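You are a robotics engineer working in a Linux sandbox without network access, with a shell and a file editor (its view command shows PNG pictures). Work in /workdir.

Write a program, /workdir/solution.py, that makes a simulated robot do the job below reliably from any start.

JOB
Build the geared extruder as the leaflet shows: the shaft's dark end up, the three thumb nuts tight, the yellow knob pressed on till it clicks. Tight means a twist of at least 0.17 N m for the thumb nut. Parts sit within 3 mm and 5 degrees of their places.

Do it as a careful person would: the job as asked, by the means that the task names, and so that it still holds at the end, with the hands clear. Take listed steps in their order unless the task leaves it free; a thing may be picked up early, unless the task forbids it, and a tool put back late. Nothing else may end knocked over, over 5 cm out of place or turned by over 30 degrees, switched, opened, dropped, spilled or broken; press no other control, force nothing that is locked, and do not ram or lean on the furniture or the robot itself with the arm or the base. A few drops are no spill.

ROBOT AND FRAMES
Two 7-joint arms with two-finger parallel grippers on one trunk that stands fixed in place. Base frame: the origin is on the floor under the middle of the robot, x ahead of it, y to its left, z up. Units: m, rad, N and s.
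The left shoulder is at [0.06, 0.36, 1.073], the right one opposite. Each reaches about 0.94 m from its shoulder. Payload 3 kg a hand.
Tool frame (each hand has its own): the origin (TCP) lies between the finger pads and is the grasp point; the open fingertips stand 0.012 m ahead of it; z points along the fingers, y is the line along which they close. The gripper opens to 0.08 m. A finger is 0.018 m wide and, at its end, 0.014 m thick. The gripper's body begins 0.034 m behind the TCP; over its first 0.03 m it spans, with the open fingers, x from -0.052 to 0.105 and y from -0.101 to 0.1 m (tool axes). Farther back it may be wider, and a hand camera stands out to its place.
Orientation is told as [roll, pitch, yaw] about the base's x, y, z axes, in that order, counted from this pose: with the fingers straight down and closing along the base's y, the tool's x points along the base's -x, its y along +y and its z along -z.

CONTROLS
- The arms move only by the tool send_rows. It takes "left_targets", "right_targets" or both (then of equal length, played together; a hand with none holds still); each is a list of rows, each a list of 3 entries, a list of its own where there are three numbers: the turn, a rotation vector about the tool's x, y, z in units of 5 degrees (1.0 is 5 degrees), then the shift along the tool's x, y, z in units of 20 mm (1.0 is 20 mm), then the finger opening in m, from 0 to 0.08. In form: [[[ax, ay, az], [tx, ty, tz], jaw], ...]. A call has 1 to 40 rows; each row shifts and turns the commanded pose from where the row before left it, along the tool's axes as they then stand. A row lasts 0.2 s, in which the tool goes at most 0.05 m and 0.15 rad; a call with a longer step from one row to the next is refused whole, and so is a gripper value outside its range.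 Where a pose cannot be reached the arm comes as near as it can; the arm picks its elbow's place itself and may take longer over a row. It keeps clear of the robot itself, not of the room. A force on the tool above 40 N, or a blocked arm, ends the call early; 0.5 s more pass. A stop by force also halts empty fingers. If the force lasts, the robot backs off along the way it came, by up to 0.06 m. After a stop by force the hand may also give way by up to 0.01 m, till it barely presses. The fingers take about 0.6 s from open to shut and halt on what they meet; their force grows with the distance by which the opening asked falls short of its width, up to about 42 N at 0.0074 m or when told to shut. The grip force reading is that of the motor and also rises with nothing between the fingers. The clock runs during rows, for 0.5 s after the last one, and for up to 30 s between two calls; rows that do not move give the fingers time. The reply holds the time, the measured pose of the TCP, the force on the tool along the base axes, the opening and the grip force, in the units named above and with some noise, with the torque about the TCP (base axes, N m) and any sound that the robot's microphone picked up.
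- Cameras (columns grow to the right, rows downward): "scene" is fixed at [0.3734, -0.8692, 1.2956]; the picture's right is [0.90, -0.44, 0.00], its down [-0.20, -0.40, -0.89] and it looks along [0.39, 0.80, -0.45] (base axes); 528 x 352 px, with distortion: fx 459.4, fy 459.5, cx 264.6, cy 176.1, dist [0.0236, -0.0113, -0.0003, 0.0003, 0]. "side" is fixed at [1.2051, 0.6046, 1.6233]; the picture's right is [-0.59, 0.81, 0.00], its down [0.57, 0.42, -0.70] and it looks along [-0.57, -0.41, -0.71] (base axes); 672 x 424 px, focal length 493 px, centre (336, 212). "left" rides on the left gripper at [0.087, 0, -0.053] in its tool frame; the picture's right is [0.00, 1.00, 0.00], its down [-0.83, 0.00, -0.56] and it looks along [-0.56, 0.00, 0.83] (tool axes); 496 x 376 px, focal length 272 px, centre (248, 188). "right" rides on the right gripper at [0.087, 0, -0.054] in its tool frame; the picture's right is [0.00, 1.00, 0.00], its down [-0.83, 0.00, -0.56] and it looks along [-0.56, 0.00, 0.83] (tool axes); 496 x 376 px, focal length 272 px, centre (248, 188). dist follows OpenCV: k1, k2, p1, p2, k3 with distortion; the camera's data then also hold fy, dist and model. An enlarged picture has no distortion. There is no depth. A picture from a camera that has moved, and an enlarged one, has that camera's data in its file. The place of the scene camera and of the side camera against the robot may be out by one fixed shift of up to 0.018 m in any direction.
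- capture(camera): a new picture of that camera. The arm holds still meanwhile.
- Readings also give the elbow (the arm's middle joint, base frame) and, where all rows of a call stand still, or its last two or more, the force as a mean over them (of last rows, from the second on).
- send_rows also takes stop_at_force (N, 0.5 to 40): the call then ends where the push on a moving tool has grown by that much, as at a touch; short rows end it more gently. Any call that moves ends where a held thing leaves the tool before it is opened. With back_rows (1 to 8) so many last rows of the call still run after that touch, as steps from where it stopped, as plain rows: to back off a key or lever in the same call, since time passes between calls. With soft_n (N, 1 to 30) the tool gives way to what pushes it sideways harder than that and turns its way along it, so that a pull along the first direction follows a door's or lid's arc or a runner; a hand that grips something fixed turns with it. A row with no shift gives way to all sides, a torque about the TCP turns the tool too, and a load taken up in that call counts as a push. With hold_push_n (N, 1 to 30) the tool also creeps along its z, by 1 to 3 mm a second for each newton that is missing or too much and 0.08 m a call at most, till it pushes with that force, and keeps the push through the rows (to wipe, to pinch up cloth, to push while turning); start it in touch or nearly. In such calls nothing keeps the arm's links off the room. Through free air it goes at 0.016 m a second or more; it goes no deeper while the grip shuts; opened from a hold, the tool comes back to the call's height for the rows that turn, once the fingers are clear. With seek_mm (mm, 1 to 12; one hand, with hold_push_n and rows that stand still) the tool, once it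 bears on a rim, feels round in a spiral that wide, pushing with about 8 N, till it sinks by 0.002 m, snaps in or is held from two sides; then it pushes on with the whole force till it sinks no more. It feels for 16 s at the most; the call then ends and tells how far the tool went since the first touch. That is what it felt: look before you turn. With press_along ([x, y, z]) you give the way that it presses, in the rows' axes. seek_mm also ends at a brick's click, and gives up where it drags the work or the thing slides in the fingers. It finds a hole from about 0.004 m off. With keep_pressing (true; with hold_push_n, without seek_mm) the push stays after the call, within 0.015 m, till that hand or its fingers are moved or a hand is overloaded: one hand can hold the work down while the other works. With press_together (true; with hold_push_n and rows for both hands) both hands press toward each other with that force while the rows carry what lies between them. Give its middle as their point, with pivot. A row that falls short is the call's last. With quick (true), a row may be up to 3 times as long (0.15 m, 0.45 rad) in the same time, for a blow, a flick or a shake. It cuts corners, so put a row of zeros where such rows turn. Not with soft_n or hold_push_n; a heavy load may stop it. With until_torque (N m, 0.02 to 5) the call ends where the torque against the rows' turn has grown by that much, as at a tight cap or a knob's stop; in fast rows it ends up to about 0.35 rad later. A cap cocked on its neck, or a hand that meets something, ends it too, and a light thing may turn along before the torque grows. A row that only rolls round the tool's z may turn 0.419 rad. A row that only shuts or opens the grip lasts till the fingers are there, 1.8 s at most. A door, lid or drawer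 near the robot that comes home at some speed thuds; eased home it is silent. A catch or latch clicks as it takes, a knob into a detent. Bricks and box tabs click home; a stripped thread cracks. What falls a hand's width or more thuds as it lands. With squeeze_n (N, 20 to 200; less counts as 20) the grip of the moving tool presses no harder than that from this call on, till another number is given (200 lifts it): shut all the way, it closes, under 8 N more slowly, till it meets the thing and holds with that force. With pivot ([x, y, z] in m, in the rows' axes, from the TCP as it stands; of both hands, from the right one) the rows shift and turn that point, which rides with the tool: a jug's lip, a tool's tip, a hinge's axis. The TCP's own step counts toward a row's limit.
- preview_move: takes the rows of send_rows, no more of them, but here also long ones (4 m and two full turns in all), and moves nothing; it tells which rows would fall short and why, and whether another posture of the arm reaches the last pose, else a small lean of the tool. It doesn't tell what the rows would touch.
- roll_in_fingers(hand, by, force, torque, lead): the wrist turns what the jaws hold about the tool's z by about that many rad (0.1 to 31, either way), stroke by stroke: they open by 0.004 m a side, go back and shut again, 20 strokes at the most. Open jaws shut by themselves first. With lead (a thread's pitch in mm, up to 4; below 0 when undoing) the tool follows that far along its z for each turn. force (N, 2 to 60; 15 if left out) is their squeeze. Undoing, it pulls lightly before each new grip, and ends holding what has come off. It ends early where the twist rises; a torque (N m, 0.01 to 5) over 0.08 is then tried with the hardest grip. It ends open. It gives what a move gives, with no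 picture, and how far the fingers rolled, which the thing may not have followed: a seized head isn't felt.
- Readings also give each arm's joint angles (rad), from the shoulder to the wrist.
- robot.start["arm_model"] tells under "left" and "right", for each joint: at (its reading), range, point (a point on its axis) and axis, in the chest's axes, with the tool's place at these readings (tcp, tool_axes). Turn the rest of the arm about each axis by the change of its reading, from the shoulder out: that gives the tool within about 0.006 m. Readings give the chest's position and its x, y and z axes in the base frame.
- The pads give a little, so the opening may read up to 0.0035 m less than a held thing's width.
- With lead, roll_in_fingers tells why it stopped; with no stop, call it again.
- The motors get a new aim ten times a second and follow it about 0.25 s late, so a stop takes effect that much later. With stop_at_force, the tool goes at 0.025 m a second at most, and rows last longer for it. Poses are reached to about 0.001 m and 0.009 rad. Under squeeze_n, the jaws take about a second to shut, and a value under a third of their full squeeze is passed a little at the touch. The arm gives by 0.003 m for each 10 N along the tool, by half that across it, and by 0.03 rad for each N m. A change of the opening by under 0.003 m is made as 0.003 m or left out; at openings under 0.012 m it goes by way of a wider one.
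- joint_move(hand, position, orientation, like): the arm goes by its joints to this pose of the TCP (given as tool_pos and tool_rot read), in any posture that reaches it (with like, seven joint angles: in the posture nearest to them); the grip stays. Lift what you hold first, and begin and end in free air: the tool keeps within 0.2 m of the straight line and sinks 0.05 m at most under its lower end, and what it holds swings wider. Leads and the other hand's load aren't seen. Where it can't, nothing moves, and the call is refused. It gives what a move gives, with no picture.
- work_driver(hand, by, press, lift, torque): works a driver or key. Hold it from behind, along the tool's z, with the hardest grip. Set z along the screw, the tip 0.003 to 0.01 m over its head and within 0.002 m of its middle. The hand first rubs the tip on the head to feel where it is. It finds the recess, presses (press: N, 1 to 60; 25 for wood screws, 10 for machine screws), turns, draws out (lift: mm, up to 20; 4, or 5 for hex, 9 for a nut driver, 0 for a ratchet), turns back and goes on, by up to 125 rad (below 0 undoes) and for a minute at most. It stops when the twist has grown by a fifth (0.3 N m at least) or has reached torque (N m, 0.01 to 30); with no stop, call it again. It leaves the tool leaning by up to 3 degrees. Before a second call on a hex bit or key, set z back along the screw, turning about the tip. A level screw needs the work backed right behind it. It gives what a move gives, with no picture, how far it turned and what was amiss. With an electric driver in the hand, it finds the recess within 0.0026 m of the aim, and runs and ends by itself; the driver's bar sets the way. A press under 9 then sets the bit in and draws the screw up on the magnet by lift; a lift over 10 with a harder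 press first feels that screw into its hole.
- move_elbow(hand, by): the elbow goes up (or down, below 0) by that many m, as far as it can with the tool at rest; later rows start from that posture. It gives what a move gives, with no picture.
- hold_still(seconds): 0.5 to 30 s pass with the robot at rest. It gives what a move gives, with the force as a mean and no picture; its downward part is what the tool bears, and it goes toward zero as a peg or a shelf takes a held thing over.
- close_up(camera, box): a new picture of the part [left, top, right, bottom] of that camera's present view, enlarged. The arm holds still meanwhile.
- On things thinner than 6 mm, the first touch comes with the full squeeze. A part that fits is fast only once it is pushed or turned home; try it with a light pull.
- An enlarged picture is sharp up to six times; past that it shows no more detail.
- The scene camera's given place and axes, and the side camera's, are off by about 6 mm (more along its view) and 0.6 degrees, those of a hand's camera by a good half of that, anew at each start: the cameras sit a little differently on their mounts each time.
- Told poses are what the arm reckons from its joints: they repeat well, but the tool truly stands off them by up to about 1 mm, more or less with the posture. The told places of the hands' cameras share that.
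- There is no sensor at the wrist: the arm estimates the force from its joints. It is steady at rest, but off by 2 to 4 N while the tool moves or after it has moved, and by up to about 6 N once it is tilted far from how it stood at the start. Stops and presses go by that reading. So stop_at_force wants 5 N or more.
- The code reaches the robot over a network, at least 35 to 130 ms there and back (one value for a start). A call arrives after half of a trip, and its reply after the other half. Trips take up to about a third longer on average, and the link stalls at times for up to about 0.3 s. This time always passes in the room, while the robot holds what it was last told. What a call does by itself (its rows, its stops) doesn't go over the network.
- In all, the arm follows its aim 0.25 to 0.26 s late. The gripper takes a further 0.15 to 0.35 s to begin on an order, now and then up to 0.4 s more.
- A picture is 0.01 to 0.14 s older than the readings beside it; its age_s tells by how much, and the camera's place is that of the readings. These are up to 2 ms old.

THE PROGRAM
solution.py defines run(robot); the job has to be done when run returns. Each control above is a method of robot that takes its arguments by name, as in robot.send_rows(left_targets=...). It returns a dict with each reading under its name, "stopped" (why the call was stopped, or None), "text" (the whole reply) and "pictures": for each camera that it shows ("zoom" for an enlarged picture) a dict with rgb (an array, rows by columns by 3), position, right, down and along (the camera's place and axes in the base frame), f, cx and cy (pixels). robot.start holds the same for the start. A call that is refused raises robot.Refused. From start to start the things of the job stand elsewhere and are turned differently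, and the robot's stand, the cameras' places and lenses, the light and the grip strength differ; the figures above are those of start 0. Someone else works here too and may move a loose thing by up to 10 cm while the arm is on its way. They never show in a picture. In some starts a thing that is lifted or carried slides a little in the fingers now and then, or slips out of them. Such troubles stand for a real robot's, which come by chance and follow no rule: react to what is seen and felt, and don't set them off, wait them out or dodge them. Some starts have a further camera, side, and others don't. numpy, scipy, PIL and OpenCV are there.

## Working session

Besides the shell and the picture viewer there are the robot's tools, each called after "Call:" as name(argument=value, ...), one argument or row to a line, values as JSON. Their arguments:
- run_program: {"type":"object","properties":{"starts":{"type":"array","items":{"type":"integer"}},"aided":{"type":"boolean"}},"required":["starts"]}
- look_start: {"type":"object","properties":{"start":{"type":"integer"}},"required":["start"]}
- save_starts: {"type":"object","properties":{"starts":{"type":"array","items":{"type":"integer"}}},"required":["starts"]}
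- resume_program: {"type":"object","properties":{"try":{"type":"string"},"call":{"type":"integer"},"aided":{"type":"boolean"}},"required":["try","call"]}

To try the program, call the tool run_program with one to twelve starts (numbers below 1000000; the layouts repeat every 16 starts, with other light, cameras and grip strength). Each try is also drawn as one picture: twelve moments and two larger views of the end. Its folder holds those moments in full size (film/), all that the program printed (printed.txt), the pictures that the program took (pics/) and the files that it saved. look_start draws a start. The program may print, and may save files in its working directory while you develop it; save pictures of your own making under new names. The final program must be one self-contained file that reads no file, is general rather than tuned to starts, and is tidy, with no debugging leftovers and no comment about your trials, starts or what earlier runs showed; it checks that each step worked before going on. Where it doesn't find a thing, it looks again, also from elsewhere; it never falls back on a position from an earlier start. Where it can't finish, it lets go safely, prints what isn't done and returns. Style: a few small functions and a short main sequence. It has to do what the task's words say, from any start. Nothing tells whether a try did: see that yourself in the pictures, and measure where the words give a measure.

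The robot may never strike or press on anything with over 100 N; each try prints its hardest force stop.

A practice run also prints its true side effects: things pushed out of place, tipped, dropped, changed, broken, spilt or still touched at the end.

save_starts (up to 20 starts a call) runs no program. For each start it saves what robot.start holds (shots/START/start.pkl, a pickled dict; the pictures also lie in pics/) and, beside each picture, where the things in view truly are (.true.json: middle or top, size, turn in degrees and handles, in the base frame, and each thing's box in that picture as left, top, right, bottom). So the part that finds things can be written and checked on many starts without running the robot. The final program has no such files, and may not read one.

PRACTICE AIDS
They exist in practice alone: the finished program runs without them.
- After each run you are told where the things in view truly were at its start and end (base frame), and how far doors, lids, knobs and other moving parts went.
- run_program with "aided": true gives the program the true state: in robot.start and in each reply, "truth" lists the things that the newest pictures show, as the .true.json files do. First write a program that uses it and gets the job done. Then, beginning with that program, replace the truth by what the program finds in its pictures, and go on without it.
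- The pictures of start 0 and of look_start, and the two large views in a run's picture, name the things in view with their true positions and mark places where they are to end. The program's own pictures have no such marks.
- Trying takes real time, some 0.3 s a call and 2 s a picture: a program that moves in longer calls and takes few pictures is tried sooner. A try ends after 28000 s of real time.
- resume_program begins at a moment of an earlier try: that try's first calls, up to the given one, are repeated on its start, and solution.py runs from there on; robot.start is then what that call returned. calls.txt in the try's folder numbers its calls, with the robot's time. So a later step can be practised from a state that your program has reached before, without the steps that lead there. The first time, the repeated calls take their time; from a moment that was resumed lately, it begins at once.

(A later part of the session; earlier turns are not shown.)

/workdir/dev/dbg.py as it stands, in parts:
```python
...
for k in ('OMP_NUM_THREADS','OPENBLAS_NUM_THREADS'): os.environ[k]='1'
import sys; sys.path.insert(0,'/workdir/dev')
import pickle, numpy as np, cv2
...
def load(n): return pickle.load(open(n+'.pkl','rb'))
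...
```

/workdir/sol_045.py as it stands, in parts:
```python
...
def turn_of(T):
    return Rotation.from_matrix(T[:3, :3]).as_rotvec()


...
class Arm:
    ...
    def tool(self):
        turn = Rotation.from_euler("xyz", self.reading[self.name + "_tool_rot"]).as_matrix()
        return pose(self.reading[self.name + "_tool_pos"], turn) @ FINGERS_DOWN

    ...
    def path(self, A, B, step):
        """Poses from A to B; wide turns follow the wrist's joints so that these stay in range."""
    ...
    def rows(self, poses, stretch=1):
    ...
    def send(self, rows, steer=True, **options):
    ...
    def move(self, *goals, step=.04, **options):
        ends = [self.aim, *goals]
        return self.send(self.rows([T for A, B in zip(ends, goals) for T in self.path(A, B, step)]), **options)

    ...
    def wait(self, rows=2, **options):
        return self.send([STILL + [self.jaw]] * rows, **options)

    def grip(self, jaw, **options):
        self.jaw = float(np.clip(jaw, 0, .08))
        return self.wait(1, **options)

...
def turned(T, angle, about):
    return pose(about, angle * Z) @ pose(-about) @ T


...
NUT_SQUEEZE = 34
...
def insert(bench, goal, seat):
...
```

```bash
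cd /workdir; sed -n 1,45p runs/039*/log.txt | cut -c1-170; grep -n "def note" -A8 dev/dbg.py; grep -n "checkpoint 1[1-5]" runs/040_start104/log.txt; n=$(grep -n "checkpoint 12" runs/040_start104/log.txt | cut -d: -f1); sed -n "$((n-32)),${n}p" runs/040_start104/log.txt | cut -c1-170
```

```text
   start [0.07, -0.22, 0.17] [0. 0. 0.] [-0.  0.  0.] F [0.1, 0.0, -0.7] w 0.0312 g0 c0 t1408 
   open [-0.1, -0.18, 0.06] [-0.9  0.6 -0.6] [ 0.1  0.1 -7.8] F [0.0, 0.9, -1.2] w 0.0312 g0 c1 t1410 
   open [-0.06, -0.27, 0.0] [-1.2  0.8  0.3] [  0.3   0.1 -16.1] F [0.1, 1.3, -0.8] w 0.0312 g0 c2 t1411 
   open [0.08, -0.39, 0.05] [-1.2  0.7 -0.4] [  0.3   0.  -24. ] F [-0.5, 0.6, -2.5] w 0.0312 g0 c3 t1413 
   open [0.11, -0.08, 0.12] [-1.3  0.9 -0.6] [  0.4   0.1 -31.9] F [-0.3, 0.3, -2.0] w 0.0312 g0 c4 t1414 
   open [0.08, -0.11, 0.26] [-1.7  1.  -0.6] [  0.4   0.2 -40.2] F [0.7, -0.5, -1.8] w 0.0312 g0 c5 t1415 
   back [0.09, -0.42, 0.22] [-0.7  0.  -0.6] [-0.  -0.  -0.1] F [-1.7, -1.0, -1.0] w 0.0312 g0 c6 t1420 
    [call 7 stopped: stopped in row 14 (right hand): the torque grew by the amount asked]
   open until .1 [0.19, -0.46, 0.14] [-1.6  0.9 -0.4] [  0.4  -0.  -26.7] F [-1.3, -0.8, -3.0] w 0.0312 g0 c7 t1424 
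    [call 9 stopped: stopped in row 3 (right hand): the torque grew by the amount asked]
   open until .2 [0.14, -0.25, 0.21] [-0.1  0.4 -0.1] [-0.1  0.2 -4.7] F [-0.6, -1.0, 0.7] w 0.0312 g0 c9 t1427 
   shut [0.13, -0.51, 0.15] [-0.1 -0.1 -0.1] [-0.2 -0.1 -0.3] F [-1.9, -1.1, 0.0] w 0.0224 g36 c11 t1429 
   shut [0.06, -0.33, 0.64] [-0.8  0.2  0. ] [ 0.   0.1 -3.3] F [-2.8, -0.1, 0.7] w 0.0226 g36 c12 t1430 
   shut [0.15, -0.14, 0.57] [-1.1  0.3 -0.2] [ 0.   0.1 -7.3] F [-1.5, -0.8, -0.3] w 0.0229 g36 c13 t1431 
   shut [0.28, 0.01, 0.43] [-1.8 -0.4 -0.2] [ -0.2  -0.1 -11.4] F [-1.4, -2.5, 0.0] w 0.0229 g36 c14 t1432 
   shut [0.21, -0.27, 0.56] [-1.4  0.  -0.1] [  0.1   0.1 -15.3] F [-1.7, -1.6, -1.4] w 0.0229 g36 c15 t1433 
   shut [0.18, -0.15, 0.36] [-1.6  0.1 -0.2] [  0.1   0.2 -19.7] F [-1.5, 0.2, -2.2] w 0.0229 g36 c16 t1435 
   shut [0.2, -0.31, 0.19] [-1.2 -0.2  0.4] [  0.1  -0.2 -23.9] F [0.1, -0.7, -1.8] w 0.0229 g36 c17 t1436 
   shut [0.24, -0.24, 0.4] [-1.8  0.5  0.5] [ -0.    0.  -27.7] F [-0.7, -1.2, -2.0] w 0.0226 g36 c18 t1437 
   shut [0.23, -0.2, 0.39] [-1.5  0.2  0.6] [  0.    0.1 -31.7] F [-0.7, -1.1, -1.5] w 0.0224 g36 c19 t1438 
   shut [0.17, -0.19, 0.62] [-1.6  0.5  0.7] [  0.2   0.1 -35.5] F [-0.4, -0.7, -1.3] w 0.0221 g36 c20 t1439 
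   shut [0.02, -0.29, 0.74] [-1.5  0.6  0.7] [  0.1  -0.  -39.1] F [-0.1, -0.1, -1.6] w 0.0224 g36 c21 t1440 
   shut [0.11, -0.42, 0.49] [-1.5  0.9  0.8] [  0.2  -0.3 -43. ] F [-0.7, -0.5, -2.6] w 0.0226 g36 c22 t1441 
   shut [-0.09, -0.45, 0.58] [-1.6  1.   0.9] [  0.3  -0.3 -47.1] F [1.3, -0.9, -0.5] w 0.0229 g36 c23 t1442 
   shut [0.11, -0.23, 0.41] [-2.   0.8  0.9] [  0.4  -0.4 -51.4] F [1.4, -1.2, -0.7] w 0.0229 g36 c24 t1443 
   shut [0.0, -0.46, 0.4] [-2.2  0.6  0.9] [  0.4  -0.1 -55.5] F [-0.6, -1.7, -1.8] w 0.0229 g36 c25 t1444 
   shut [-0.18, -0.65, 0.44] [-1.9  0.8  0.8] [ -0.   -0.2 -59.7] F [0.0, -1.7, -2.9] w 0.0229 g36 c26 t1445 
   rest [-0.07, -0.6, 0.4] [-2.   0.7  0.8] [ -0.1  -0.3 -59.7] F [-0.5, -1.7, -2.7] w 0.0229 g36 c27 t1448 
   opened [-0.16, -0.35, 0.11] [-2.6  1.4 -0.3] [  0.2  -0.2 -59.8] F [-1.9, 1.2, -2.4] w 0.0309 g0 c28 t1450 
   shut [0.04, -0.35, 0.15] [-0.5 -0.1 -0.4] [ 0.2  0.1 -0. ] F [-2.1, -0.1, -2.1] w 0.0221 g36 c32 t1456 
    [call 33 stopped: stopped in row 3 (right hand): the torque grew by the amount asked]
   until 0.2 [-0.21, -0.01, 0.24] [-0.7  0.  -0.3] [ 0.1 -0.  -1.4] F [-0.7, -0.4, -1.8] w 0.0224 g36 c33 t1457 
   opened [-0.19, 0.01, 0.11] [-1.8  0.5  0. ] [ 0.1  0.1 -0.8] F [0.6, 0.4, -1.5] w 0.0312 g0 c34 t1458 
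   shut [0.26, -0.15, 0.1] [-0.5  0.   0.2] [0.1 0.1 0.4] F [-0.3, -2.5, -2.2] w 0.0221 g36 c38 t1462 
    [call 39 stopped: stopped in row 2 (right hand): the torque grew by the amount asked]
   until 0.3 [0.05, -0.17, 0.03] [-0.6 -0.3  0.1] [ 0.1 -0.  -0.8] F [0.1, -2.7, -1.0] w 0.0221 g36 c39 t1463 
   opened [0.21, -0.14, 0.24] [-1.6  0.1  0. ] [-0.   0.  -0.7] F [1.0, -2.6, -0.4] w 0.0312 g0 c40 t1464 
   shut [0.06, -0.36, 0.16] [-0.1 -0.4 -0.2] [-0.  0.  0.] F [-2.8, -0.1, -1.7] w 0.0221 g36 c44 t1468 
    [call 45 stopped: stopped in row 3 (right hand): the torque grew by the amount asked]
   until 0.4 [-0.18, -0.51, 0.1] [-0.6 -0.6 -0.3] [-0.   0.  -2.2] F [-1.8, 0.2, -0.6] w 0.0224 g36 c45 t1469 
   opened [-0.09, -0.41, 0.14] [-0.8  0.2 -0.1] [-0.   0.  -2.2] F [-2.2, 0.7, -1.1] w 0.0312 g0 c46 t1470 
   shut [-0.08, -0.39, 0.17] [-0.3  0.2  0.2] [-0.  0.  0.] F [-3.0, 0.9, -1.8] w 0.0221 g36 c50 t1474 
    [call 51 stopped: stopped in row 3 (right hand): the torque grew by the amount asked]
   until 0.5 [-0.03, -0.66, 0.0] [-0.8  0.   0.1] [-0.  -0.1 -3.1] F [-3.0, 0.1, -1.6] w 0.0224 g36 c51 t1476 
   opened [-0.07, -0.5, 0.05] [-0.9  0.  -0.1] [-0.  -0.1 -3.1] F [-2.5, 1.4, -1.4] w 0.0312 g0 c52 t1477 
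91:def note(arm,tag,ref):
92-    import geo as G
93-    r=arm.reading; h=arm.name; t=r.get('text',''); t=t[:t.index('time_s')].strip() if 'time_s' in t else ''
94-    print('   %-8s'%tag,np.round((arm.tool-ref)[:3,3]*1e3,1),np.round(np.degrees(G.turn_of(arm.tool@np.linalg.inv(ref))),1),'F',r[h+'_force'],'w',r[h+'_width'],'g%.0f'%r[h+'_grasp_force'],'c%d t%.0f'%(arm.robot.n,r['time_s']),{k:v for k,v in r.items() if 'sound' in k} or '')
95-def pack(v): return dict(rgb=v.rgb,T=v.T,f=v.f,cx=v.centre[0]+.5,cy=v.centre[1]+.5,tool=v.tool)
96-def unpack(c):
97-    import bench as B
98-    v=B.View(c,c['T'].copy()); v.tool=c['tool']; v.blockers=[(B.fingers(.08),v.tool)]; return v
99-
244:== checkpoint 11 call 495 t 833
298:== checkpoint 12 call 577 t 1000
352:== checkpoint 13 call 654 t 1165
420:== checkpoint 14 call 754 t 1349
439:== checkpoint 15 call 778 t 1388
   stroked  [ 0.1 -0.3  0.1] [0.1 0.2 0.2] F [-1.4, -0.3, 0.5] w 0.0315 g0 c535 t910 
   stroked  [-0.3  0.7 -0.6] [-0.1  0.2  0.3] F [-0.7, -1.0, 0.0] w 0.0318 g0 c537 t918 
    f108_base score 0.71 moved [ 0.67  0.22 -0.27] turned [ 0.2  0.1 -0.9] at [ 795.8 -114.7  798. ] tilt 0.1
    f109_nut score 0.53 moved [ 0.05  0.03 -1.71] turned [-0.  -0.3 13.5] at [ 823.5 -139.   847.8] tilt 0.1
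   nut left 4.17 phase 23.1 score 0.53 [0. 0.] c539 t918 09:15:23
   stroked  [-0.6 -0.3 -0.7] [-0.  -0.   0.3] F [-0.7, -0.7, 0.2] w 0.0308 g0 c542 t927 
   stroked  [-0.1  0.1  0. ] [-0.   0.1  0.6] F [-1.9, -1.6, 1.5] w 0.0308 g0 c544 t935 
   stroked  [ 0.1 -0.6 -0.3] [-0.2  0.1  0.6] F [0.2, -0.4, 2.1] w 0.0311 g0 c546 t942 
   stroked  [-0.2  0.6  0.1] [-0.1  0.   0.6] F [-1.3, -1.6, 0.7] w 0.0311 g0 c548 t949 
    f110_base score 0.80 moved [-0.43 -0.04  0.29] turned [-0.1  0.  -0.3] at [ 795.3 -114.8  798.2] tilt 0.1
    f111_nut score 0.63 moved [ 0.04 -0.12 -2.56] turned [ 0.   0.  13.2] at [ 823.  -139.3  845.5] tilt 0.1
   nut left 1.60 phase 9.9 score 0.63 [ 0.  -0.1] c550 t949 09:18:11
   stroked  [ 0.5 -0.3  0.4] [0.1 0.3 0.4] F [0.8, -1.3, -0.1] w 0.0318 g0 c553 t959 
   stroked  [0.  0.  0.7] [-0.   0.3  0.2] F [0.1, -0.1, -0.6] w 0.0311 g0 c555 t966 
    f112_base score 0.74 moved [-0.2   0.21 -0.18] turned [-0.1  0.1  0.2] at [ 795.1 -114.6  798.1] tilt 0.1
    f113_nut score 0.66 moved [-0.03 -0.24 -0.77] turned [ 0.1 -0.1 12.8] at [ 822.9 -139.   844.5] tilt 0.1
   nut left 0.84 phase 27.0 score 0.66 [-0.  -0.2] c557 t966 09:19:35
   stroked  [-0.2  0.5  0. ] [-0.   0.1  0.3] F [-0.4, -0.5, 0.8] w 0.0311 g0 c560 t974 
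    f114_base score 0.86 moved [ 0.27 -0.26  0.17] turned [-0.  -0.1 -0.2] at [ 795.4 -114.8  798.2] tilt 0.1
    f115_nut score 0.65 moved [ 0.02 -0.03 -0.67] turned [-0.   0.  14.3] at [ 823.1 -139.2  844.1] tilt 0.1
   nut left 0.16 phase 12.8 score 0.65 [ 0. -0.] c562 t974 09:20:07
   stroked  [-0.3 -0.3  0.5] [ 0.1 -0.1  0.3] F [-1.1, -0.3, 0.6] w 0.0318 g0 c565 t984 
    f116_base score 0.83 moved [ 0.05 -0.2   0.04] turned [ 0.   0.  -0.2] at [ 795.5 -115.   798.3] tilt 0.1
    f117_nut score 0.54 moved [ 0.07  0.1  -0.06] turned [-0.1 -0.1  5.8] at [ 823.1 -139.4  844. ] tilt 0.1
   nut left 0.11 phase 6.9 score 0.54 [0.1 0.1] c567 t984 09:20:45
   stroked  [-0.5  0.2 -0.3] [0.1 0.1 0.3] F [0.4, -1.3, 1.0] w 0.0315 g0 c570 t993 
    f118_base score 0.76 moved [-0.1  -0.   -0.11] turned [0.1 0.  0. ] at [ 795.4 -115.   798.2] tilt 0.0
    f119_nut score 0.51 moved [ 0.03 -0.07  0.18] turned [ 0.1 -0.  -1.2] at [ 823.  -139.6  844.1] tilt 0.1
   nut left 0.29 phase 8.1 score 0.51 [ 0.  -0.1] c572 t993 09:21:17
    f120_base score 0.81 moved [-0.1   0.24  0.01] turned [0.1 0.  0.1] at [ 795.3 -114.8  798.2] tilt 0.1
    f121_nut score 0.67 moved [-0.29  0.03 -0.09] turned [ 0.2  0.2 -0.2] at [ 822.6 -139.3  843.7] tilt 0.3
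   seated at [-0.03 -0.29 -0.09]
== checkpoint 12 call 577 t 1000
```

```bash
cd /workdir; sed -n 566,573p runs/040_start104/calls.txt; cat > solution.py <<'EOF'
import sys,pickle; sys.path.insert(0,'/workdir')
from sol_045 import *
def run(robot):
    s0=pickle.load(open('/workdir/shots/0/start.pkl','rb')); st=dict(s0); st.update({k:v for k,v in robot.start.items() if k!='pictures'})
    class R:
        start=st
        def __getattr__(self,n): return getattr(robot,n)
    h=min(('left','right'),key=lambda h: st[h+'_tool_pos'][2])
    arm=Arm(R(),h); first=arm.aim; axis=np.array([.823,-.1394,.85]); jaw=.0314; arm.jaw=jaw
    print(h,np.round(first[:3,3],4))
    data={0:[],1:[]}
    for rep in range(4):
        for shut in (0,1):
            if shut: arm.grip(0,squeeze_n=NUT_SQUEEZE)
            g=arm.reading[h+'_grasp_force']; row=[]
            for a in range(-3,-61,-3):
                arm.send(arm.rows([turned(first,np.radians(a),axis)]),steer=False); row.append(arm.reading[h+'_wrist_torque'][2])
            data[shut].append(row); print('shut' if shut else 'open','grip %.0f N, mean torque %.3f'%(g,np.mean(row)))
            arm.grip(jaw); arm.move(first); arm.move(first)
    d=np.array(data[1])-np.array(data[0])
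    print('twist while the fingers slip: mean %.3f +- %.3f'%(d.mean(),d.std()/np.sqrt(d.size)),np.round(d.mean(0),2))
EOF
```

```text
566 984.0 s close_up
567 984.4 s close_up
568 985.3 s send_rows
569 989.3 s send_rows
570 992.9 s send_rows
571 992.9 s close_up
572 993.3 s close_up
573 995.7 s send_rows
```

Call:
resume_program(
  try="040_start104",
  call=570,
)

```text
start 104: the program ran to its end; ended at 1160 s after 188 calls; force stops 1, the hardest at 42 N; side effects: none; picture: runs/046_start104/film.png
truly, at the start (base frame, m): sealed bearing middle [0.745, 0.025, 0.758], turned -90.0 degrees; sealed bearing middle [0.745, 0.085, 0.758], turned -90.0 degrees; sealed bearing middle [0.745, 0.145, 0.758], turned -90.0 degrees; drive shaft middle [0.745, 0.205, 0.78], turned -90.0 degrees; large gear middle [0.82, 0.11, 0.763], turned -90.0 degrees; pinion middle [0.765, -0.013, 0.758], turned -134.0 degrees; brass drive roller middle [0.661, 0.215, 0.745], turned 50.0 degrees; nylon sleeve middle [0.855, 0.195, 0.759], turned -90.0 degrees; idler bridge middle [0.785, -0.22, 0.767], turned -90.0 degrees; long spacer middle [0.724, -0.062, 0.767], turned -96.0 degrees; bearing cover middle [0.835, -0.324, 0.763], turned -90.0 degrees; thumb nut middle [0.781, -0.49, 0.747], turned 74.0 degrees; thumb nut middle [0.693, -0.382, 0.756], turned -107.0 degrees; thumb nut middle [0.653, -0.434, 0.747], turned -63.0 degrees; feed knob middle [0.699, -0.335, 0.757], turned -25.0 degrees
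truly, at the end (base frame, m): sealed bearing middle [0.795, -0.115, 0.795], turned -151.0 degrees; sealed bearing middle [0.794, -0.134, 0.821], turned -166.0 degrees; sealed bearing middle [0.795, -0.114, 0.841], turned 180.0 degrees; drive shaft middle [0.795, -0.114, 0.823], turned -50.0 degrees; large gear middle [0.795, -0.115, 0.807], turned -176.0 degrees; pinion middle [0.796, -0.08, 0.808], turned -56.0 degrees; brass drive roller middle [0.795, -0.114, 0.82], turned 9.0 degrees; nylon sleeve middle [0.795, -0.114, 0.83], turned -80.0 degrees; idler bridge middle [0.794, -0.131, 0.816], turned -91.0 degrees; long spacer middle [0.796, -0.053, 0.816], turned -38.0 degrees; bearing cover middle [0.795, -0.095, 0.839], turned -91.0 degrees; thumb nut middle [0.781, -0.49, 0.747], turned 74.0 degrees; thumb nut middle [0.823, -0.139, 0.851], turned 145.0 degrees; thumb nut middle [0.653, -0.434, 0.747], turned -63.0 degrees; feed knob middle [0.699, -0.335, 0.757], turned -25.0 degrees; extruder base middle [0.795, -0.096, 0.8], turned -91.0 degrees
right [ 0.8224 -0.1392  0.8588]
open grip 0 N, mean torque -0.131
shut grip 23 N, mean torque 0.037
open grip 0 N, mean torque -0.166
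shut grip 23 N, mean torque 0.051
open grip 0 N, mean torque -0.121
shut grip 23 N, mean torque 0.042
open grip 0 N, mean torque -0.150
shut grip 23 N, mean torque 0.039
twist while the fingers slip: mean 0.184 +- 0.016 [0.23 0.11 0.08 0.06 0.02 0.14 0.3  0.36 0.25 0.28 0.26 0.28 0.29 0.25
 0.17 0.03 0.06 0.1  0.17 0.26]
```

```bash
cd /workdir; cp sol_045.py solution.py; cmp solution.py runs/045_start155/solution.py && echo restored
```

```text
restored
```

```bash
cd /workdir; printf 'def run(robot):\n    robot.hold_still(seconds=.5)\n' > solution.py
```

```text
(no output)
```

Call:
resume_program(
  try="040_start104",
  call=570,
)

```text
start 104: the program ran to its end; ended at 994 s after 1 calls; force stops 0; side effects: none; picture: runs/047_start104/film.png
truly, at the start (base frame, m): sealed bearing middle [0.745, 0.025, 0.758], turned -90.0 degrees; sealed bearing middle [0.745, 0.085, 0.758], turned -90.0 degrees; sealed bearing middle [0.745, 0.145, 0.758], turned -90.0 degrees; drive shaft middle [0.745, 0.205, 0.78], turned -90.0 degrees; large gear middle [0.82, 0.11, 0.763], turned -90.0 degrees; pinion middle [0.765, -0.013, 0.758], turned -134.0 degrees; brass drive roller middle [0.661, 0.215, 0.745], turned 50.0 degrees; nylon sleeve middle [0.855, 0.195, 0.759], turned -90.0 degrees; idler bridge middle [0.785, -0.22, 0.767], turned -90.0 degrees; long spacer middle [0.724, -0.062, 0.767], turned -96.0 degrees; bearing cover middle [0.835, -0.324, 0.763], turned -90.0 degrees; thumb nut middle [0.781, -0.49, 0.747], turned 74.0 degrees; thumb nut middle [0.693, -0.382, 0.756], turned -107.0 degrees; thumb nut middle [0.653, -0.434, 0.747], turned -63.0 degrees; feed knob middle [0.699, -0.335, 0.757], turned -25.0 degrees
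truly, at the end (base frame, m): sealed bearing middle [0.794, -0.134, 0.821], turned -166.0 degrees; sealed bearing middle [0.795, -0.114, 0.841], turned 180.0 degrees; drive shaft middle [0.795, -0.114, 0.823], turned -50.0 degrees; large gear middle [0.795, -0.114, 0.807], turned -176.0 degrees; pinion middle [0.796, -0.079, 0.808], turned -56.0 degrees; brass drive roller middle [0.795, -0.114, 0.82], turned 9.0 degrees; idler bridge middle [0.794, -0.131, 0.816], turned -91.0 degrees; long spacer middle [0.796, -0.052, 0.816], turned -38.0 degrees; bearing cover middle [0.795, -0.095, 0.839], turned -91.0 degrees; thumb nut middle [0.781, -0.49, 0.747], turned 74.0 degrees; thumb nut middle [0.823, -0.139, 0.851], turned 151.0 degrees; thumb nut middle [0.653, -0.434, 0.747], turned -63.0 degrees; feed knob middle [0.699, -0.335, 0.757], turned -25.0 degrees; extruder base middle [0.795, -0.096, 0.8], turned -91.0 degrees; extruder kit board middle [0.805, -0.105, 0.752], turned -90.0 degrees; extruder leaflet middle [1.072, -0.137, 0.873], turned -85.0 degrees
```

```bash
cd /workdir; cp sol_045.py solution.py; cmp solution.py runs/045_start155/solution.py && echo restored; grep -n "open(\|pickle\|truth\|/workdir\|import os\|import sys" solution.py; python3 -m pyflakes solution.py 2>&1 | head; for s in 145 147 149 151 153 154; do echo == $s; cat runs/045_start$s/printed.txt | cut -c1-100; done; grep -v "send_rows$\|close_up$" runs/045_start147/calls.txt | head -20
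```

```text
restored
1098:def in_the_open(bench, kind, views):
python3.13: No module named pyflakes
== 145
The large gear: it is not in the fingers.
The extruder is built.
== 147
The thumb nut: it is not in its place.
The extruder is built.
== 149
The brass roller: it is not in the fingers.
The thumb nut: the arm does not get there.
The extruder is built.
== 151
The thumb nut: it is not in the fingers.
The extruder is built.
== 153
The bearing: stopped in row 15 (right hand): the held thing left the tool; the commanded pose is now
The bearing: it is not in the fingers.
The bearing: stopped in row 22 (left hand): the held thing left the tool; the commanded pose is now 
The bearing: stopped in row 17 (left hand): the held thing left the tool; the commanded pose is now 
The extruder is built.
== 154
The bearing: it is not in the fingers.
The thumb nut: it is not in the fingers.
The extruder is built.
666 1170.9 s joint_move
```

```bash
cd /workdir; cat > dev/x_twist.py <<'EOF'
import sys,pickle; sys.path.insert(0,'/workdir')
from sol_045 import *
def setup(robot):
    s0=pickle.load(open('/workdir/shots/0/start.pkl','rb')); st=dict(s0); st.update({k:v for k,v in robot.start.items() if k!='pictures'})
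    class R:
        start=st
        def __getattr__(self,n): return getattr(robot,n)
    h=min(('left','right'),key=lambda h: st[h+'_tool_pos'][2])
    return Arm(R(),h)
def true_nut(arm):
    t=arm.robot.capture(camera=arm.name)['truth']
    t=t if isinstance(t,list) else t.get('things',t)
    return t
EOF
cat > solution.py <<'EOF'
import sys; sys.path.insert(0,'/workdir/dev')
from x_twist import *
def run(robot):
    arm=setup(robot); h=arm.name; first=arm.aim; axis=np.array([.823,-.1394,.85]); jaw=.0314; arm.jaw=jaw
    print(str(true_nut(arm))[:300])
    def angle():
        try: return [ {k:v for k,v in t.items() if 'turn' in k} for t in true_nut(arm) if 'nut' in t['name'] and t['middle'][2]>.8]
        except Exception as e: return repr(e)
    def torque(n=16):
        r=[]
        for _ in range(n): arm.wait(1,steer=False); r.append(arm.reading[h+'_wrist_torque'][2])
        return np.mean(r),np.std(r)
    for shut in (0,1):
        arm.move(turned(first,.1,axis)); arm.move(first)
        if shut: arm.grip(0,squeeze_n=NUT_SQUEEZE)
        for a in np.arange(0,-14.1,-1):
            arm.send(arm.rows([turned(first,np.radians(a),axis)]),steer=False)
            print('shut' if shut else 'open',a,'hand %.1f'%np.degrees(turn_of(arm.tool@inv(first))[2]),'torque %.3f sd %.3f'%torque(),'w',arm.width,angle() if shut else '')
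        arm.grip(jaw)
EOF
```

```text
(no output)
```

Call:
resume_program(
  try="040_start104",
  call=570,
  aided=true,
)

```text
start 104: the program ran to its end; ended at 1393 s after 533 calls; force stops 0; side effects: none; picture: runs/048_start104/film.png
truly, at the start (base frame, m): sealed bearing middle [0.745, 0.025, 0.758], turned -90.0 degrees; sealed bearing middle [0.745, 0.085, 0.758], turned -90.0 degrees; sealed bearing middle [0.745, 0.145, 0.758], turned -90.0 degrees; drive shaft middle [0.745, 0.205, 0.78], turned -90.0 degrees; large gear middle [0.82, 0.11, 0.763], turned -90.0 degrees; pinion middle [0.765, -0.013, 0.758], turned -134.0 degrees; brass drive roller middle [0.661, 0.215, 0.745], turned 50.0 degrees; nylon sleeve middle [0.855, 0.195, 0.759], turned -90.0 degrees; idler bridge middle [0.785, -0.22, 0.767], turned -90.0 degrees; long spacer middle [0.724, -0.062, 0.767], turned -96.0 degrees; bearing cover middle [0.835, -0.324, 0.763], turned -90.0 degrees; thumb nut middle [0.781, -0.49, 0.747], turned 74.0 degrees; thumb nut middle [0.693, -0.382, 0.756], turned -107.0 degrees; thumb nut middle [0.653, -0.434, 0.747], turned -63.0 degrees; feed knob middle [0.699, -0.335, 0.757], turned -25.0 degrees
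truly, at the end (base frame, m): sealed bearing middle [0.794, -0.134, 0.821], turned -166.0 degrees; sealed bearing middle [0.795, -0.114, 0.841], turned -180.0 degrees; drive shaft middle [0.795, -0.114, 0.823], turned -50.0 degrees; large gear middle [0.795, -0.115, 0.807], turned -175.0 degrees; pinion middle [0.795, -0.08, 0.808], turned -56.0 degrees; brass drive roller middle [0.795, -0.114, 0.82], turned 10.0 degrees; idler bridge middle [0.794, -0.132, 0.816], turned -91.0 degrees; long spacer middle [0.796, -0.053, 0.816], turned -38.0 degrees; bearing cover middle [0.795, -0.096, 0.839], turned -91.0 degrees; thumb nut middle [0.781, -0.49, 0.747], turned 74.0 degrees; thumb nut middle [0.823, -0.139, 0.851], turned 152.0 degrees; thumb nut middle [0.653, -0.434, 0.747], turned -63.0 degrees; feed knob middle [0.699, -0.335, 0.757], turned -25.0 degrees; extruder base middle [0.795, -0.096, 0.8], turned -91.0 degrees; extruder kit board middle [0.805, -0.105, 0.752], turned -90.0 degrees; extruder leaflet middle [1.072, -0.137, 0.873], turned -85.0 degrees
[{'name': 'sealed bearing', 'centre': [0.794, -0.134, 0.821], 'size': [0.022, 0.022, 0.007], 'yaw': -166.0, 'tilt': 2, 'foot_top_z': [0.817, 0.825]}, {'name': 'sealed bearing', 'centre': [0.795, -0.114, 0.841], 'size': [0.022, 0.022, 0.007], 'yaw': 180.0, 'tilt': 0, 'foot_top_z': [0.838, 0.845]}, {'
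open 0.0 hand 0.1 torque -0.052 sd 0.006 w 0.0315 
open -1.0 hand -1.0 torque -0.119 sd 0.002 w 0.0315 
open -2.0 hand -2.3 torque -0.121 sd 0.006 w 0.0315 
open -3.0 hand -3.3 torque -0.087 sd 0.008 w 0.0315 
open -4.0 hand -4.2 torque -0.104 sd 0.007 w 0.0315 
open -5.0 hand -5.2 torque -0.074 sd 0.006 w 0.0315 
open -6.0 hand -6.2 torque -0.096 sd 0.005 w 0.0315 
open -7.0 hand -7.3 torque -0.066 sd 0.005 w 0.0315 
open -8.0 hand -8.3 torque -0.127 sd 0.005 w 0.0315 
open -9.0 hand -9.3 torque -0.124 sd 0.005 w 0.0315 
open -10.0 hand -10.3 torque -0.104 sd 0.005 w 0.0315 
open -11.0 hand -11.3 torque -0.056 sd 0.007 w 0.0315 
open -12.0 hand -12.4 torque -0.153 sd 0.006 w 0.0315 
open -13.0 hand -13.3 torque -0.198 sd 0.006 w 0.0315 
open -14.0 hand -14.2 torque -0.141 sd 0.004 w 0.0315 
shut 0.0 hand -0.3 torque -0.074 sd 0.008 w 0.0234 KeyError('middle')
shut -1.0 hand -0.5 torque 0.044 sd 0.019 w 0.0234 KeyError('middle')
shut -2.0 hand -1.7 torque -0.004 sd 0.027 w 0.0234 KeyError('middle')
shut -3.0 hand -2.6 torque -0.016 sd 0.043 w 0.0231 KeyError('middle')
shut -4.0 hand -3.6 torque -0.011 sd 0.019 w 0.0231 KeyError('middle')
shut -5.0 hand -4.5 torque -0.018 sd 0.020 w 0.0231 KeyError('middle')
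shut -6.0 hand -5.7 torque -0.038 sd 0.023 w 0.0231 KeyError('middle')
shut -7.0 hand -6.6 torque -0.119 sd 0.028 w 0.0231 KeyError('middle')
shut -8.0 hand -7.8 torque -0.065 sd 0.026 w 0.0231 KeyError('middle')
shut -9.0 hand -8.9 torque -0.091 sd 0.025 w 0.0227 KeyError('middle')
shut -10.0 hand -9.9 torque -0.049 sd 0.020 w 0.0227 KeyError('middle')
shut -11.0 hand -10.7 torque -0.097 sd 0.025 w 0.0227 KeyError('middle')
shut -12.0 hand -11.7 torque -0.098 sd 0.019 w 0.0227 KeyError('middle')
shut -13.0 hand -12.8 torque -0.063 sd 0.022 w 0.0224 KeyError('middle')
shut -14.0 hand -13.8 torque -0.039 sd 0.037 w 0.0224 KeyError('middle')
```

```bash
cd /workdir; cp sol_045.py solution.py; cat runs/048_start104/printed.txt | cut -c1-320
```

```text
[{'name': 'sealed bearing', 'centre': [0.794, -0.134, 0.821], 'size': [0.022, 0.022, 0.007], 'yaw': -166.0, 'tilt': 2, 'foot_top_z': [0.817, 0.825]}, {'name': 'sealed bearing', 'centre': [0.795, -0.114, 0.841], 'size': [0.022, 0.022, 0.007], 'yaw': 180.0, 'tilt': 0, 'foot_top_z': [0.838, 0.845]}, {'
open 0.0 hand 0.1 torque -0.052 sd 0.006 w 0.0315 
open -1.0 hand -1.0 torque -0.119 sd 0.002 w 0.0315 
open -2.0 hand -2.3 torque -0.121 sd 0.006 w 0.0315 
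open -3.0 hand -3.3 torque -0.087 sd 0.008 w 0.0315 
open -4.0 hand -4.2 torque -0.104 sd 0.007 w 0.0315 
open -5.0 hand -5.2 torque -0.074 sd 0.006 w 0.0315 
open -6.0 hand -6.2 torque -0.096 sd 0.005 w 0.0315 
open -7.0 hand -7.3 torque -0.066 sd 0.005 w 0.0315 
open -8.0 hand -8.3 torque -0.127 sd 0.005 w 0.0315 
open -9.0 hand -9.3 torque -0.124 sd 0.005 w 0.0315 
open -10.0 hand -10.3 torque -0.104 sd 0.005 w 0.0315 
open -11.0 hand -11.3 torque -0.056 sd 0.007 w 0.0315 
open -12.0 hand -12.4 torque -0.153 sd 0.006 w 0.0315 
open -13.0 hand -13.3 torque -0.198 sd 0.006 w 0.0315 
open -14.0 hand -14.2 torque -0.141 sd 0.004 w 0.0315 
shut 0.0 hand -0.3 torque -0.074 sd 0.008 w 0.0234 KeyError('middle')
shut -1.0 hand -0.5 torque 0.044 sd 0.019 w 0.0234 KeyError('middle')
shut -2.0 hand -1.7 torque -0.004 sd 0.027 w 0.0234 KeyError('middle')
shut -3.0 hand -2.6 torque -0.016 sd 0.043 w 0.0231 KeyError('middle')
shut -4.0 hand -3.6 torque -0.011 sd 0.019 w 0.0231 KeyError('middle')
shut -5.0 hand -4.5 torque -0.018 sd 0.020 w 0.0231 KeyError('middle')
shut -6.0 hand -5.7 torque -0.038 sd 0.023 w 0.0231 KeyError('middle')
shut -7.0 hand -6.6 torque -0.119 sd 0.028 w 0.0231 KeyError('middle')
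shut -8.0 hand -7.8 torque -0.065 sd 0.026 w 0.0231 KeyError('middle')
shut -9.0 hand -8.9 torque -0.091 sd 0.025 w 0.0227 KeyError('middle')
shut -10.0 hand -9.9 torque -0.049 sd 0.020 w 0.0227 KeyError('middle')
shut -11.0 hand -10.7 torque -0.097 sd 0.025 w 0.0227 KeyError('middle')
shut -12.0 hand -11.7 torque -0.098 sd 0.019 w 0.0227 KeyError('middle')
shut -13.0 hand -12.8 torque -0.063 sd 0.022 w 0.0224 KeyError('middle')
shut -14.0 hand -13.8 torque -0.039 sd 0.037 w 0.0224 KeyError('middle')
```

```bash
cd /workdir; cat > solution.py <<'EOF'
import sys; sys.path.insert(0,'/workdir/dev')
from x_twist import *
def run(robot):
    sys.stdout=open('log.txt','w',buffering=1)
    arm=setup(robot); h=arm.name; first=arm.aim; axis=np.array([.823,-.1394,.85]); jaw=.0314; arm.jaw=jaw
    def angle(): return [t['yaw'] for t in true_nut(arm) if 'nut' in t['name'] and t['centre'][2]>.8]
    def torque(n=3):
        r=[arm.reading[h+'_wrist_torque'][2]]
        for _ in range(n): arm.wait(1,steer=False); r.append(arm.reading[h+'_wrist_torque'][2])
        return r[0],np.mean(r[1:])
    base=[]
    for shut in (0,1):
        arm.move(turned(first,.1,axis)); arm.move(first)
        if shut: arm.grip(0,squeeze_n=NUT_SQUEEZE); print('baseline %.3f sd %.3f'%(np.mean(base),np.std(base)))
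        for a in np.arange(-8,-66.1,-1):
            arm.send(arm.rows([turned(first,np.radians(a),axis)]),steer=False)
            if shut: print(a,'twist %.2f %.2f'%tuple(np.array(torque())-np.mean(base)),arm.width,angle())
            else: base.append(arm.reading[h+'_wrist_torque'][2])
        arm.grip(jaw)
EOF
```

```text
(no output)
```

Call:
resume_program(
  try="040_start104",
  call=570,
  aided=true,
)

```text
start 104: the program ran to its end; ended at 1234 s after 361 calls; force stops 0; side effects: none; picture: runs/049_start104/film.png
truly, at the start (base frame, m): sealed bearing middle [0.745, 0.025, 0.758], turned -90.0 degrees; sealed bearing middle [0.745, 0.085, 0.758], turned -90.0 degrees; sealed bearing middle [0.745, 0.145, 0.758], turned -90.0 degrees; drive shaft middle [0.745, 0.205, 0.78], turned -90.0 degrees; large gear middle [0.82, 0.11, 0.763], turned -90.0 degrees; pinion middle [0.765, -0.013, 0.758], turned -134.0 degrees; brass drive roller middle [0.661, 0.215, 0.745], turned 50.0 degrees; nylon sleeve middle [0.855, 0.195, 0.759], turned -90.0 degrees; idler bridge middle [0.785, -0.22, 0.767], turned -90.0 degrees; long spacer middle [0.724, -0.062, 0.767], turned -96.0 degrees; bearing cover middle [0.835, -0.324, 0.763], turned -90.0 degrees; thumb nut middle [0.781, -0.49, 0.747], turned 74.0 degrees; thumb nut middle [0.693, -0.382, 0.756], turned -107.0 degrees; thumb nut middle [0.653, -0.434, 0.747], turned -63.0 degrees; feed knob middle [0.699, -0.335, 0.757], turned -25.0 degrees
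truly, at the end (base frame, m): sealed bearing middle [0.794, -0.134, 0.821], turned -166.0 degrees; sealed bearing middle [0.794, -0.114, 0.841], turned 180.0 degrees; drive shaft middle [0.795, -0.114, 0.823], turned -51.0 degrees; large gear middle [0.794, -0.115, 0.807], turned -176.0 degrees; pinion middle [0.796, -0.08, 0.808], turned -56.0 degrees; brass drive roller middle [0.794, -0.114, 0.82], turned 9.0 degrees; idler bridge middle [0.794, -0.131, 0.816], turned -91.0 degrees; long spacer middle [0.796, -0.053, 0.816], turned -38.0 degrees; bearing cover middle [0.795, -0.096, 0.839], turned -91.0 degrees; thumb nut middle [0.781, -0.49, 0.747], turned 74.0 degrees; thumb nut middle [0.822, -0.139, 0.851], turned 141.0 degrees; thumb nut middle [0.653, -0.434, 0.747], turned -63.0 degrees; feed knob middle [0.699, -0.335, 0.757], turned -25.0 degrees; extruder base middle [0.795, -0.096, 0.8], turned -91.0 degrees; extruder kit board middle [0.805, -0.105, 0.752], turned -90.0 degrees; extruder leaflet middle [1.072, -0.137, 0.873], turned -85.0 degrees
```

```bash
cd /workdir; cp sol_045.py solution.py; cat runs/049_start104/log.txt | cut -c1-120
```

```text
baseline -0.073 sd 0.066
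-8.0 twist -0.07 -0.09 0.0231 [151.0]
-9.0 twist 0.04 -0.04 0.0227 [151.0]
-10.0 twist 0.06 0.02 0.0227 [151.0]
-11.0 twist 0.04 0.01 0.0227 [151.0]
-12.0 twist -0.02 -0.09 0.0227 [151.0]
-13.0 twist -0.07 -0.13 0.0224 [151.0]
-14.0 twist -0.04 -0.07 0.0224 [151.0]
-15.0 twist 0.06 -0.02 0.0224 [151.0]
-16.0 twist 0.15 0.04 0.0224 [151.0]
-17.0 twist 0.16 0.12 0.0224 [151.0]
-18.0 twist 0.22 0.12 0.0224 [150.0]
-19.0 twist 0.18 0.09 0.0224 [150.0]
-20.0 twist 0.26 0.14 0.0224 [149.0]
-21.0 twist 0.20 0.10 0.0224 [149.0]
-22.0 twist 0.27 0.14 0.0224 [149.0]
-23.0 twist 0.27 0.14 0.0224 [148.0]
-24.0 twist 0.27 0.11 0.0227 [148.0]
-25.0 twist 0.21 0.10 0.0227 [147.0]
-26.0 twist 0.21 0.07 0.0227 [147.0]
-27.0 twist 0.20 0.08 0.0227 [147.0]
-28.0 twist 0.16 0.04 0.0227 [146.0]
-29.0 twist 0.12 0.05 0.0227 [146.0]
-30.0 twist 0.16 0.04 0.0227 [146.0]
-31.0 twist 0.09 -0.04 0.0231 [145.0]
-32.0 twist 0.08 -0.01 0.0231 [145.0]
-33.0 twist 0.09 0.02 0.0231 [145.0]
-34.0 twist 0.08 0.01 0.0231 [145.0]
-35.0 twist 0.07 0.01 0.0231 [145.0]
-36.0 twist 0.08 0.02 0.0231 [144.0]
-37.0 twist 0.05 0.02 0.0231 [144.0]
-38.0 twist 0.14 0.06 0.0231 [144.0]
-39.0 twist 0.19 0.10 0.0234 [144.0]
-40.0 twist 0.20 0.15 0.0234 [144.0]
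-41.0 twist 0.13 0.11 0.0234 [144.0]
-42.0 twist 0.12 0.09 0.0234 [144.0]
-43.0 twist 0.06 0.02 0.0234 [144.0]
-44.0 twist 0.01 -0.01 0.0234 [143.0]
-45.0 twist 0.09 0.02 0.0234 [143.0]
-46.0 twist 0.05 -0.00 0.0231 [143.0]
-47.0 twist 0.07 0.03 0.0231 [143.0]
-48.0 twist 0.13 0.07 0.0231 [143.0]
-49.0 twist 0.12 0.08 0.0231 [143.0]
-50.0 twist 0.09 0.05 0.0231 [143.0]
-51.0 twist 0.03 -0.02 0.0231 [143.0]
-52.0 twist 0.01 -0.03 0.0227 [143.0]
-53.0 twist -0.06 -0.12 0.0227 [143.0]
-54.0 twist -0.08 -0.11 0.0227 [143.0]
-55.0 twist -0.08 -0.14 0.0227 [143.0]
-56.0 twist -0.12 -0.13 0.0224 [143.0]
-57.0 twist -0.10 -0.13 0.0224 [144.0]
-58.0 twist 0.04 -0.01 0.0224 [144.0]
-59.0 twist 0.09 0.05 0.0224 [143.0]
-60.0 twist 0.12 0.05 0.0224 [143.0]
-61.0 twist 0.17 0.08 0.0224 [143.0]
-62.0 twist 0.18 0.11 0.0224 [143.0]
-63.0 twist 0.22 0.04 0.0224 [142.0]
-64.0 twist 0.18 0.07 0.0224 [142.0]
-65.0 twist 0.23 0.14 0.0224 [142.0]
-66.0 twist 0.23 0.13 0.0224 [141.0]
```

```bash
cd /workdir; sed -n 46,90p runs/039*/log.txt | cut -c1-260; ls runs | sed -n 1,70p | tr '\n' ' '; grep -l "roll_in_fingers" runs/*/calls.txt | tr '\n' ' '; grep -h -i "crack\|strip" runs/*/log.txt runs/*/printed.txt | head -5 | cut -c1-200
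```

```text
   shut [0.2, -0.4, 0.1] [-0.3  0.1  0.2] [-0.  -0.1 -0.1] F [-2.4, -2.3, -1.6] w 0.0221 g36 c56 t1481 
   until 0.7 [0.35, -0.53, 0.23] [-1.3  0.4  0.4] [ -0.1   0.1 -29.8] F [-1.5, -2.4, -0.7] w 0.0226 g37 c57 t1487 
   opened [0.36, -0.53, 0.05] [-1.3  0.4  0.3] [ -0.1   0.1 -29.8] F [-1.9, -2.5, -0.8] w 0.0317 g0 c58 t1488 
   hard [-0.02, -0.19, 0.15] [-1.  -0.2  0.6] [0.2 0.2 0.3] F [-1.7, 0.2, -1.7] w 0.0221 g36 c60 t1491 
   hard [0.08, -0.1, 0.46] [-1.3  0.1  0.6] [ 0.3  0.2 -3.2] F [-2.0, -1.7, -2.5] w 0.0221 g36 c61 t1492 
   hard [-0.02, -0.36, 0.64] [-0.9  0.6  0.5] [ 0.   0.2 -7.1] F [-3.5, 1.0, -1.3] w 0.0224 g36 c62 t1493 
   hard [-0.03, -0.19, 0.65] [-1.5  0.2  0.6] [  0.1   0.1 -11.2] F [-1.8, 0.3, -0.4] w 0.0226 g36 c63 t1494 
   hard [0.06, -0.43, 0.45] [-1.4  0.4  0.6] [  0.2   0.1 -15.2] F [0.6, -1.2, -0.1] w 0.0229 g36 c64 t1495 
   hard [0.21, -0.26, 0.44] [-1.3  0.6  0.6] [  0.3   0.1 -19.5] F [-0.5, -1.5, -0.3] w 0.0229 g36 c65 t1496 
   hard [0.2, -0.26, 0.56] [-1.4  0.4  0.6] [  0.1   0.1 -23.4] F [-1.2, -1.6, 0.4] w 0.0229 g36 c66 t1497 
   hard [-0.01, -0.24, 0.33] [-1.6  0.7  0.6] [  0.1  -0.1 -27.5] F [1.6, -1.6, 0.3] w 0.0229 g36 c67 t1498 
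   hard [0.09, -0.45, 0.19] [-1.7  0.6  0.6] [  0.2  -0.1 -31.9] F [0.3, -1.6, 0.4] w 0.0226 g36 c68 t1498 
   opened [0.06, -0.37, 0.1] [-1.8  0.6  0.5] [  0.2  -0.1 -31.9] F [-2.0, -0.4, 0.4] w 0.0317 g0 c69 t1500 
   upright [-0.02, -0.26, 0.24] [-0.8 -0.6  0.3] [ 0.2 -0.   0. ] F [-1.7, -0.5, -3.2] w 0.0317 g0 c71 t1503 
    [call 72 says: fingers rolled: 0.035 | strokes: 2]
    [call 72 stopped: the twist at the wrist rose to the torque asked for]
   rolled [-0.08, -0.21, 0.08] [-0.7  0.9  0.1] [ 0.1 -0.  -3.9] F [-0.4, 0.9, -0.5] w 0.0354 g0 c72 t1515 
    [call 73 says: fingers rolled: 0.035 | strokes: 2]
    [call 73 stopped: the twist at the wrist rose to the torque asked for]
   rolled [0.02, -0.08, 0.18] [-0.5  0.6  0.1] [-0.  -0.1 -8.3] F [-0.6, 0.6, -2.1] w 0.0356 g0 c73 t1527 
    [call 74 says: fingers rolled: 0.995 | strokes: 1]
   rolled [0.14, -0.31, 0.15] [ 0.7 -0.1 -0.1] [ -0.2  -0.2 -65.1] F [-1.1, -1.2, -2.6] w 0.0359 g0 c74 t1535 
002_start0 003_start0 004_start0 005_start1 006_start8 007_start8 008_start0 008_start13 008_start6 009_start7 010_start7 010_start8 011_start7 012_start7 013_start7 014_start7 014_start8 015_start8 016_start10 016_start8 017_start10 018_start10 019_start10 019_start7 019_start8 020_start10 021_start10 022_start10 023_start10 024_start10 025_start10 026_start10 027_start10 028_start0 028_start1 028_start11 028_start12 028_start13 028_start2 028_start3 028_start4 028_start5 028_start6 028_start7 028_start9 029_start10 029_start14 029_start15 029_start17 029_start18 029_start20 029_start8 030_start32 030_start33 030_start35 030_start37 030_start38 030_start45 030_start46 030_start47 031_start48 031_start49 031_start50 031_start51 031_start53 031_start54 031_start55 031_start56 031_start58 031_start59 runs/039_start84/calls.txt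 
```

```bash
cd /workdir; for r in runs/03[3-9]* runs/04[0-3]*; do [ -f $r/log.txt ] && echo -n "${r#runs/}:$(grep -o " g[0-9]*\b" $r/log.txt | tr -d ' g' | sort -n | tail -1) "; done; echo; grep "nut left" runs/041_start0/log.txt | head -12; grep -n "class Spy" -A32 dev/dbg.py | cut -c1-200
```

```text
033_start64:30 033_start67:24 033_start74:28 034_start64: 035_start64: 036_start67:24 037_start80:37 037_start81:42 037_start82:34 037_start83:39 037_start84:37 037_start85:41 037_start86:32 037_start90:35 037_start91:34 037_start93:32 037_start94:38 037_start95:38 038_start0: 038_start1: 039_start84:37 040_start103:27 040_start104:24 040_start108:37 040_start82:44 040_start85:41 040_start86:32 040_start90:35 040_start91:34 040_start93:33 040_start95:38 040_start97:45 040_start99:37 041_start0:42 041_start1:44 041_start10:35 041_start12:35 041_start13:30 041_start14:38 041_start15:31 041_start2:43 041_start4:45 041_start7:28 041_start8: 041_start9:27 043_start109:31 043_start112:45 043_start113:38 043_start114:32 043_start116:45 043_start119:34 043_start120:27 043_start121:29 043_start122:42 043_start123:34 043_start125:30 043_start126:32 
60:class Spy:
61-    def __init__(s,robot,verbose=True): s.robot=robot; s.start=robot.start; s.Refused=robot.Refused; s.n=0; s.last=robot.start; s.verbose=verbose
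62-    def __getattr__(s,name):
63-        def f(**kw):
64-            r=getattr(s.robot,name)(**kw); s.n+=1
65-            if 'time_s' in r: s.last=r
66-            if 'time_s' in r:
67-                ex=[l for l in r['text'].splitlines() if not l.startswith(('time_s','left_','right_','chest','stopped','left j','right j','stops so far')) and name!='close_up']
68-                if ex: print('    [call %d says: %s]'%(s.n,' | '.join(ex)[:300]))
69-            if r.get('stopped'): print('    [call %d stopped: %s]'%(s.n,r['stopped'].replace('the force on the tool changed by as much as was asked','force').split('; the commanded')[0]))
70-            return r
71-        return f
72-def checkpoint(b,robot,name):
73-    pickle.dump(dict(call=robot.n,trims=[a.trim for a in b.arms],mounts=[a.mount for a in b.arms],lens=[a.lens for a in b.arms],jaws=[a.jaw for a in b.arms],base=b.base.T,heading=b.heading,things=[
74-    print('== checkpoint',name,'call',robot.n,'t %.0f'%robot.last['time_s'])
75-
76-cv2.setNumThreads(1)
77-def restore(robot,path):
78-    import work as W
79-    c=pickle.load(open(path,'rb')); robot=Spy(robot); robot.n=c['call']
80-    st=dict(c['last']); st.update({k:v for k,v in robot.start.items() if k!='pictures'}); s0=pickle.load(open('/workdir/shots/0/start.pkl','rb'))
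81-    st['arm_model']=s0['arm_model']; st['pictures']=dict(zip(('left','right'),c['lens'])); robot.start=robot.last=st
82-    b=W.Bench(robot); K={k.name:k for k in W.KINDS}
83-    for a,t,m,j in zip(b.arms,c['trims'],c['mounts'],c['jaws']): a.trim,a.mount,a.jaw=t,m,j
84-    b.base=W.Thing(W.BASE,c['base']); b.heading=c.get('heading')
85-    for n,T,s in c['things']:
86-        t=W.Thing(K[n],T); b.things.append(t)
87-        if s: t.seat=min((x for x in W.STEPS if x.kind is t.kind),key=lambda x:np.linalg.norm((np.linalg.inv(b.base.T)@T)[:3,3]*1e3-x.at))
88-    b.arm=min(b.arms,key=lambda a:abs(a.tool[1,3]))
89-    return robot,b
90-
91-def note(arm,tag,ref):
92-    import geo as G
```

```bash
cd /workdir; cat >> dev/x_twist.py <<'EOF'
def curve(robot,flat,squeeze,past=75):
    sys.stdout=open('log.txt','w',buffering=1)
    arm=setup(robot); h=arm.name; first=arm.aim; jaw=.0314; arm.jaw=jaw
    def nut(): return min((t for t in true_nut(arm) if 'nut' in t['name']),key=lambda t:norm(np.array(t['centre'])-first[:3,3]))
    axis=np.array(nut()['centre']); print(nut())
    def to(a): arm.send(arm.rows([turned(first,np.radians(a),axis)]),steer=False); return arm.reading[h+'_wrist_torque'][2]
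    print('open, tightening way',np.round([to(a) for a in np.linspace(0,flat-90,19)[1:]],2))
    arm.grip(0,squeeze_n=squeeze); print('grip',arm.reading[h+'_grasp_force'])
    for a in [*np.arange(flat-87,flat+.1,3),*np.arange(flat-3,flat-90-past,-3)]:
        t=to(a); n=nut(); print('%.0f %.2f %.0f'%(a,t,n['yaw']),end=' | ' if round(a-flat)%18 else '\n')
    arm.grip(jaw)
    print('\nopen',np.round([to(b) for b in a-np.arange(3,25,3)],2))
    print('open, undoing way',np.round([to(b) for b in np.linspace(a,0,19)],2))
EOF
cat > solution.py <<'EOF'
import sys; sys.path.insert(0,'/workdir/dev')
from x_twist import *
def run(robot): curve(robot,-17,34)
EOF
grep "nut left" runs/040_start97/log.txt | head -9
```

```text
   nut left 5.39 phase 5.6 score 0.53 [ 0.1 -0.1] c537 t968 09:17:31
   nut left 3.21 phase 19.7 score 0.56 [ 0.  -0.4] c548 t1008 09:20:28
   nut left 0.97 phase 7.5 score 0.57 [-0.1 -0.4] c559 t1044 09:23:06
   nut left 0.51 phase 23.4 score 0.60 [ 0.  -0.1] c564 t1054 09:23:47
   nut left -0.09 phase 8.1 score 0.57 [-0.1 -0.4] c569 t1064 09:24:15
   nut left -0.12 phase 10.4 score 0.50 [-0.  -0.3] c574 t1074 09:24:46
   nut left 0.05 phase 10.9 score 0.48 [-0.1 -0.3] c579 t1083 09:25:18
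   nut left 5.87 phase 24.5 score 0.57 [-0.1 -0.2] c615 t1139 09:26:49
   nut left 3.95 phase 6.9 score 0.60 [-0.1 -0.2] c626 t1175 09:28:57
```

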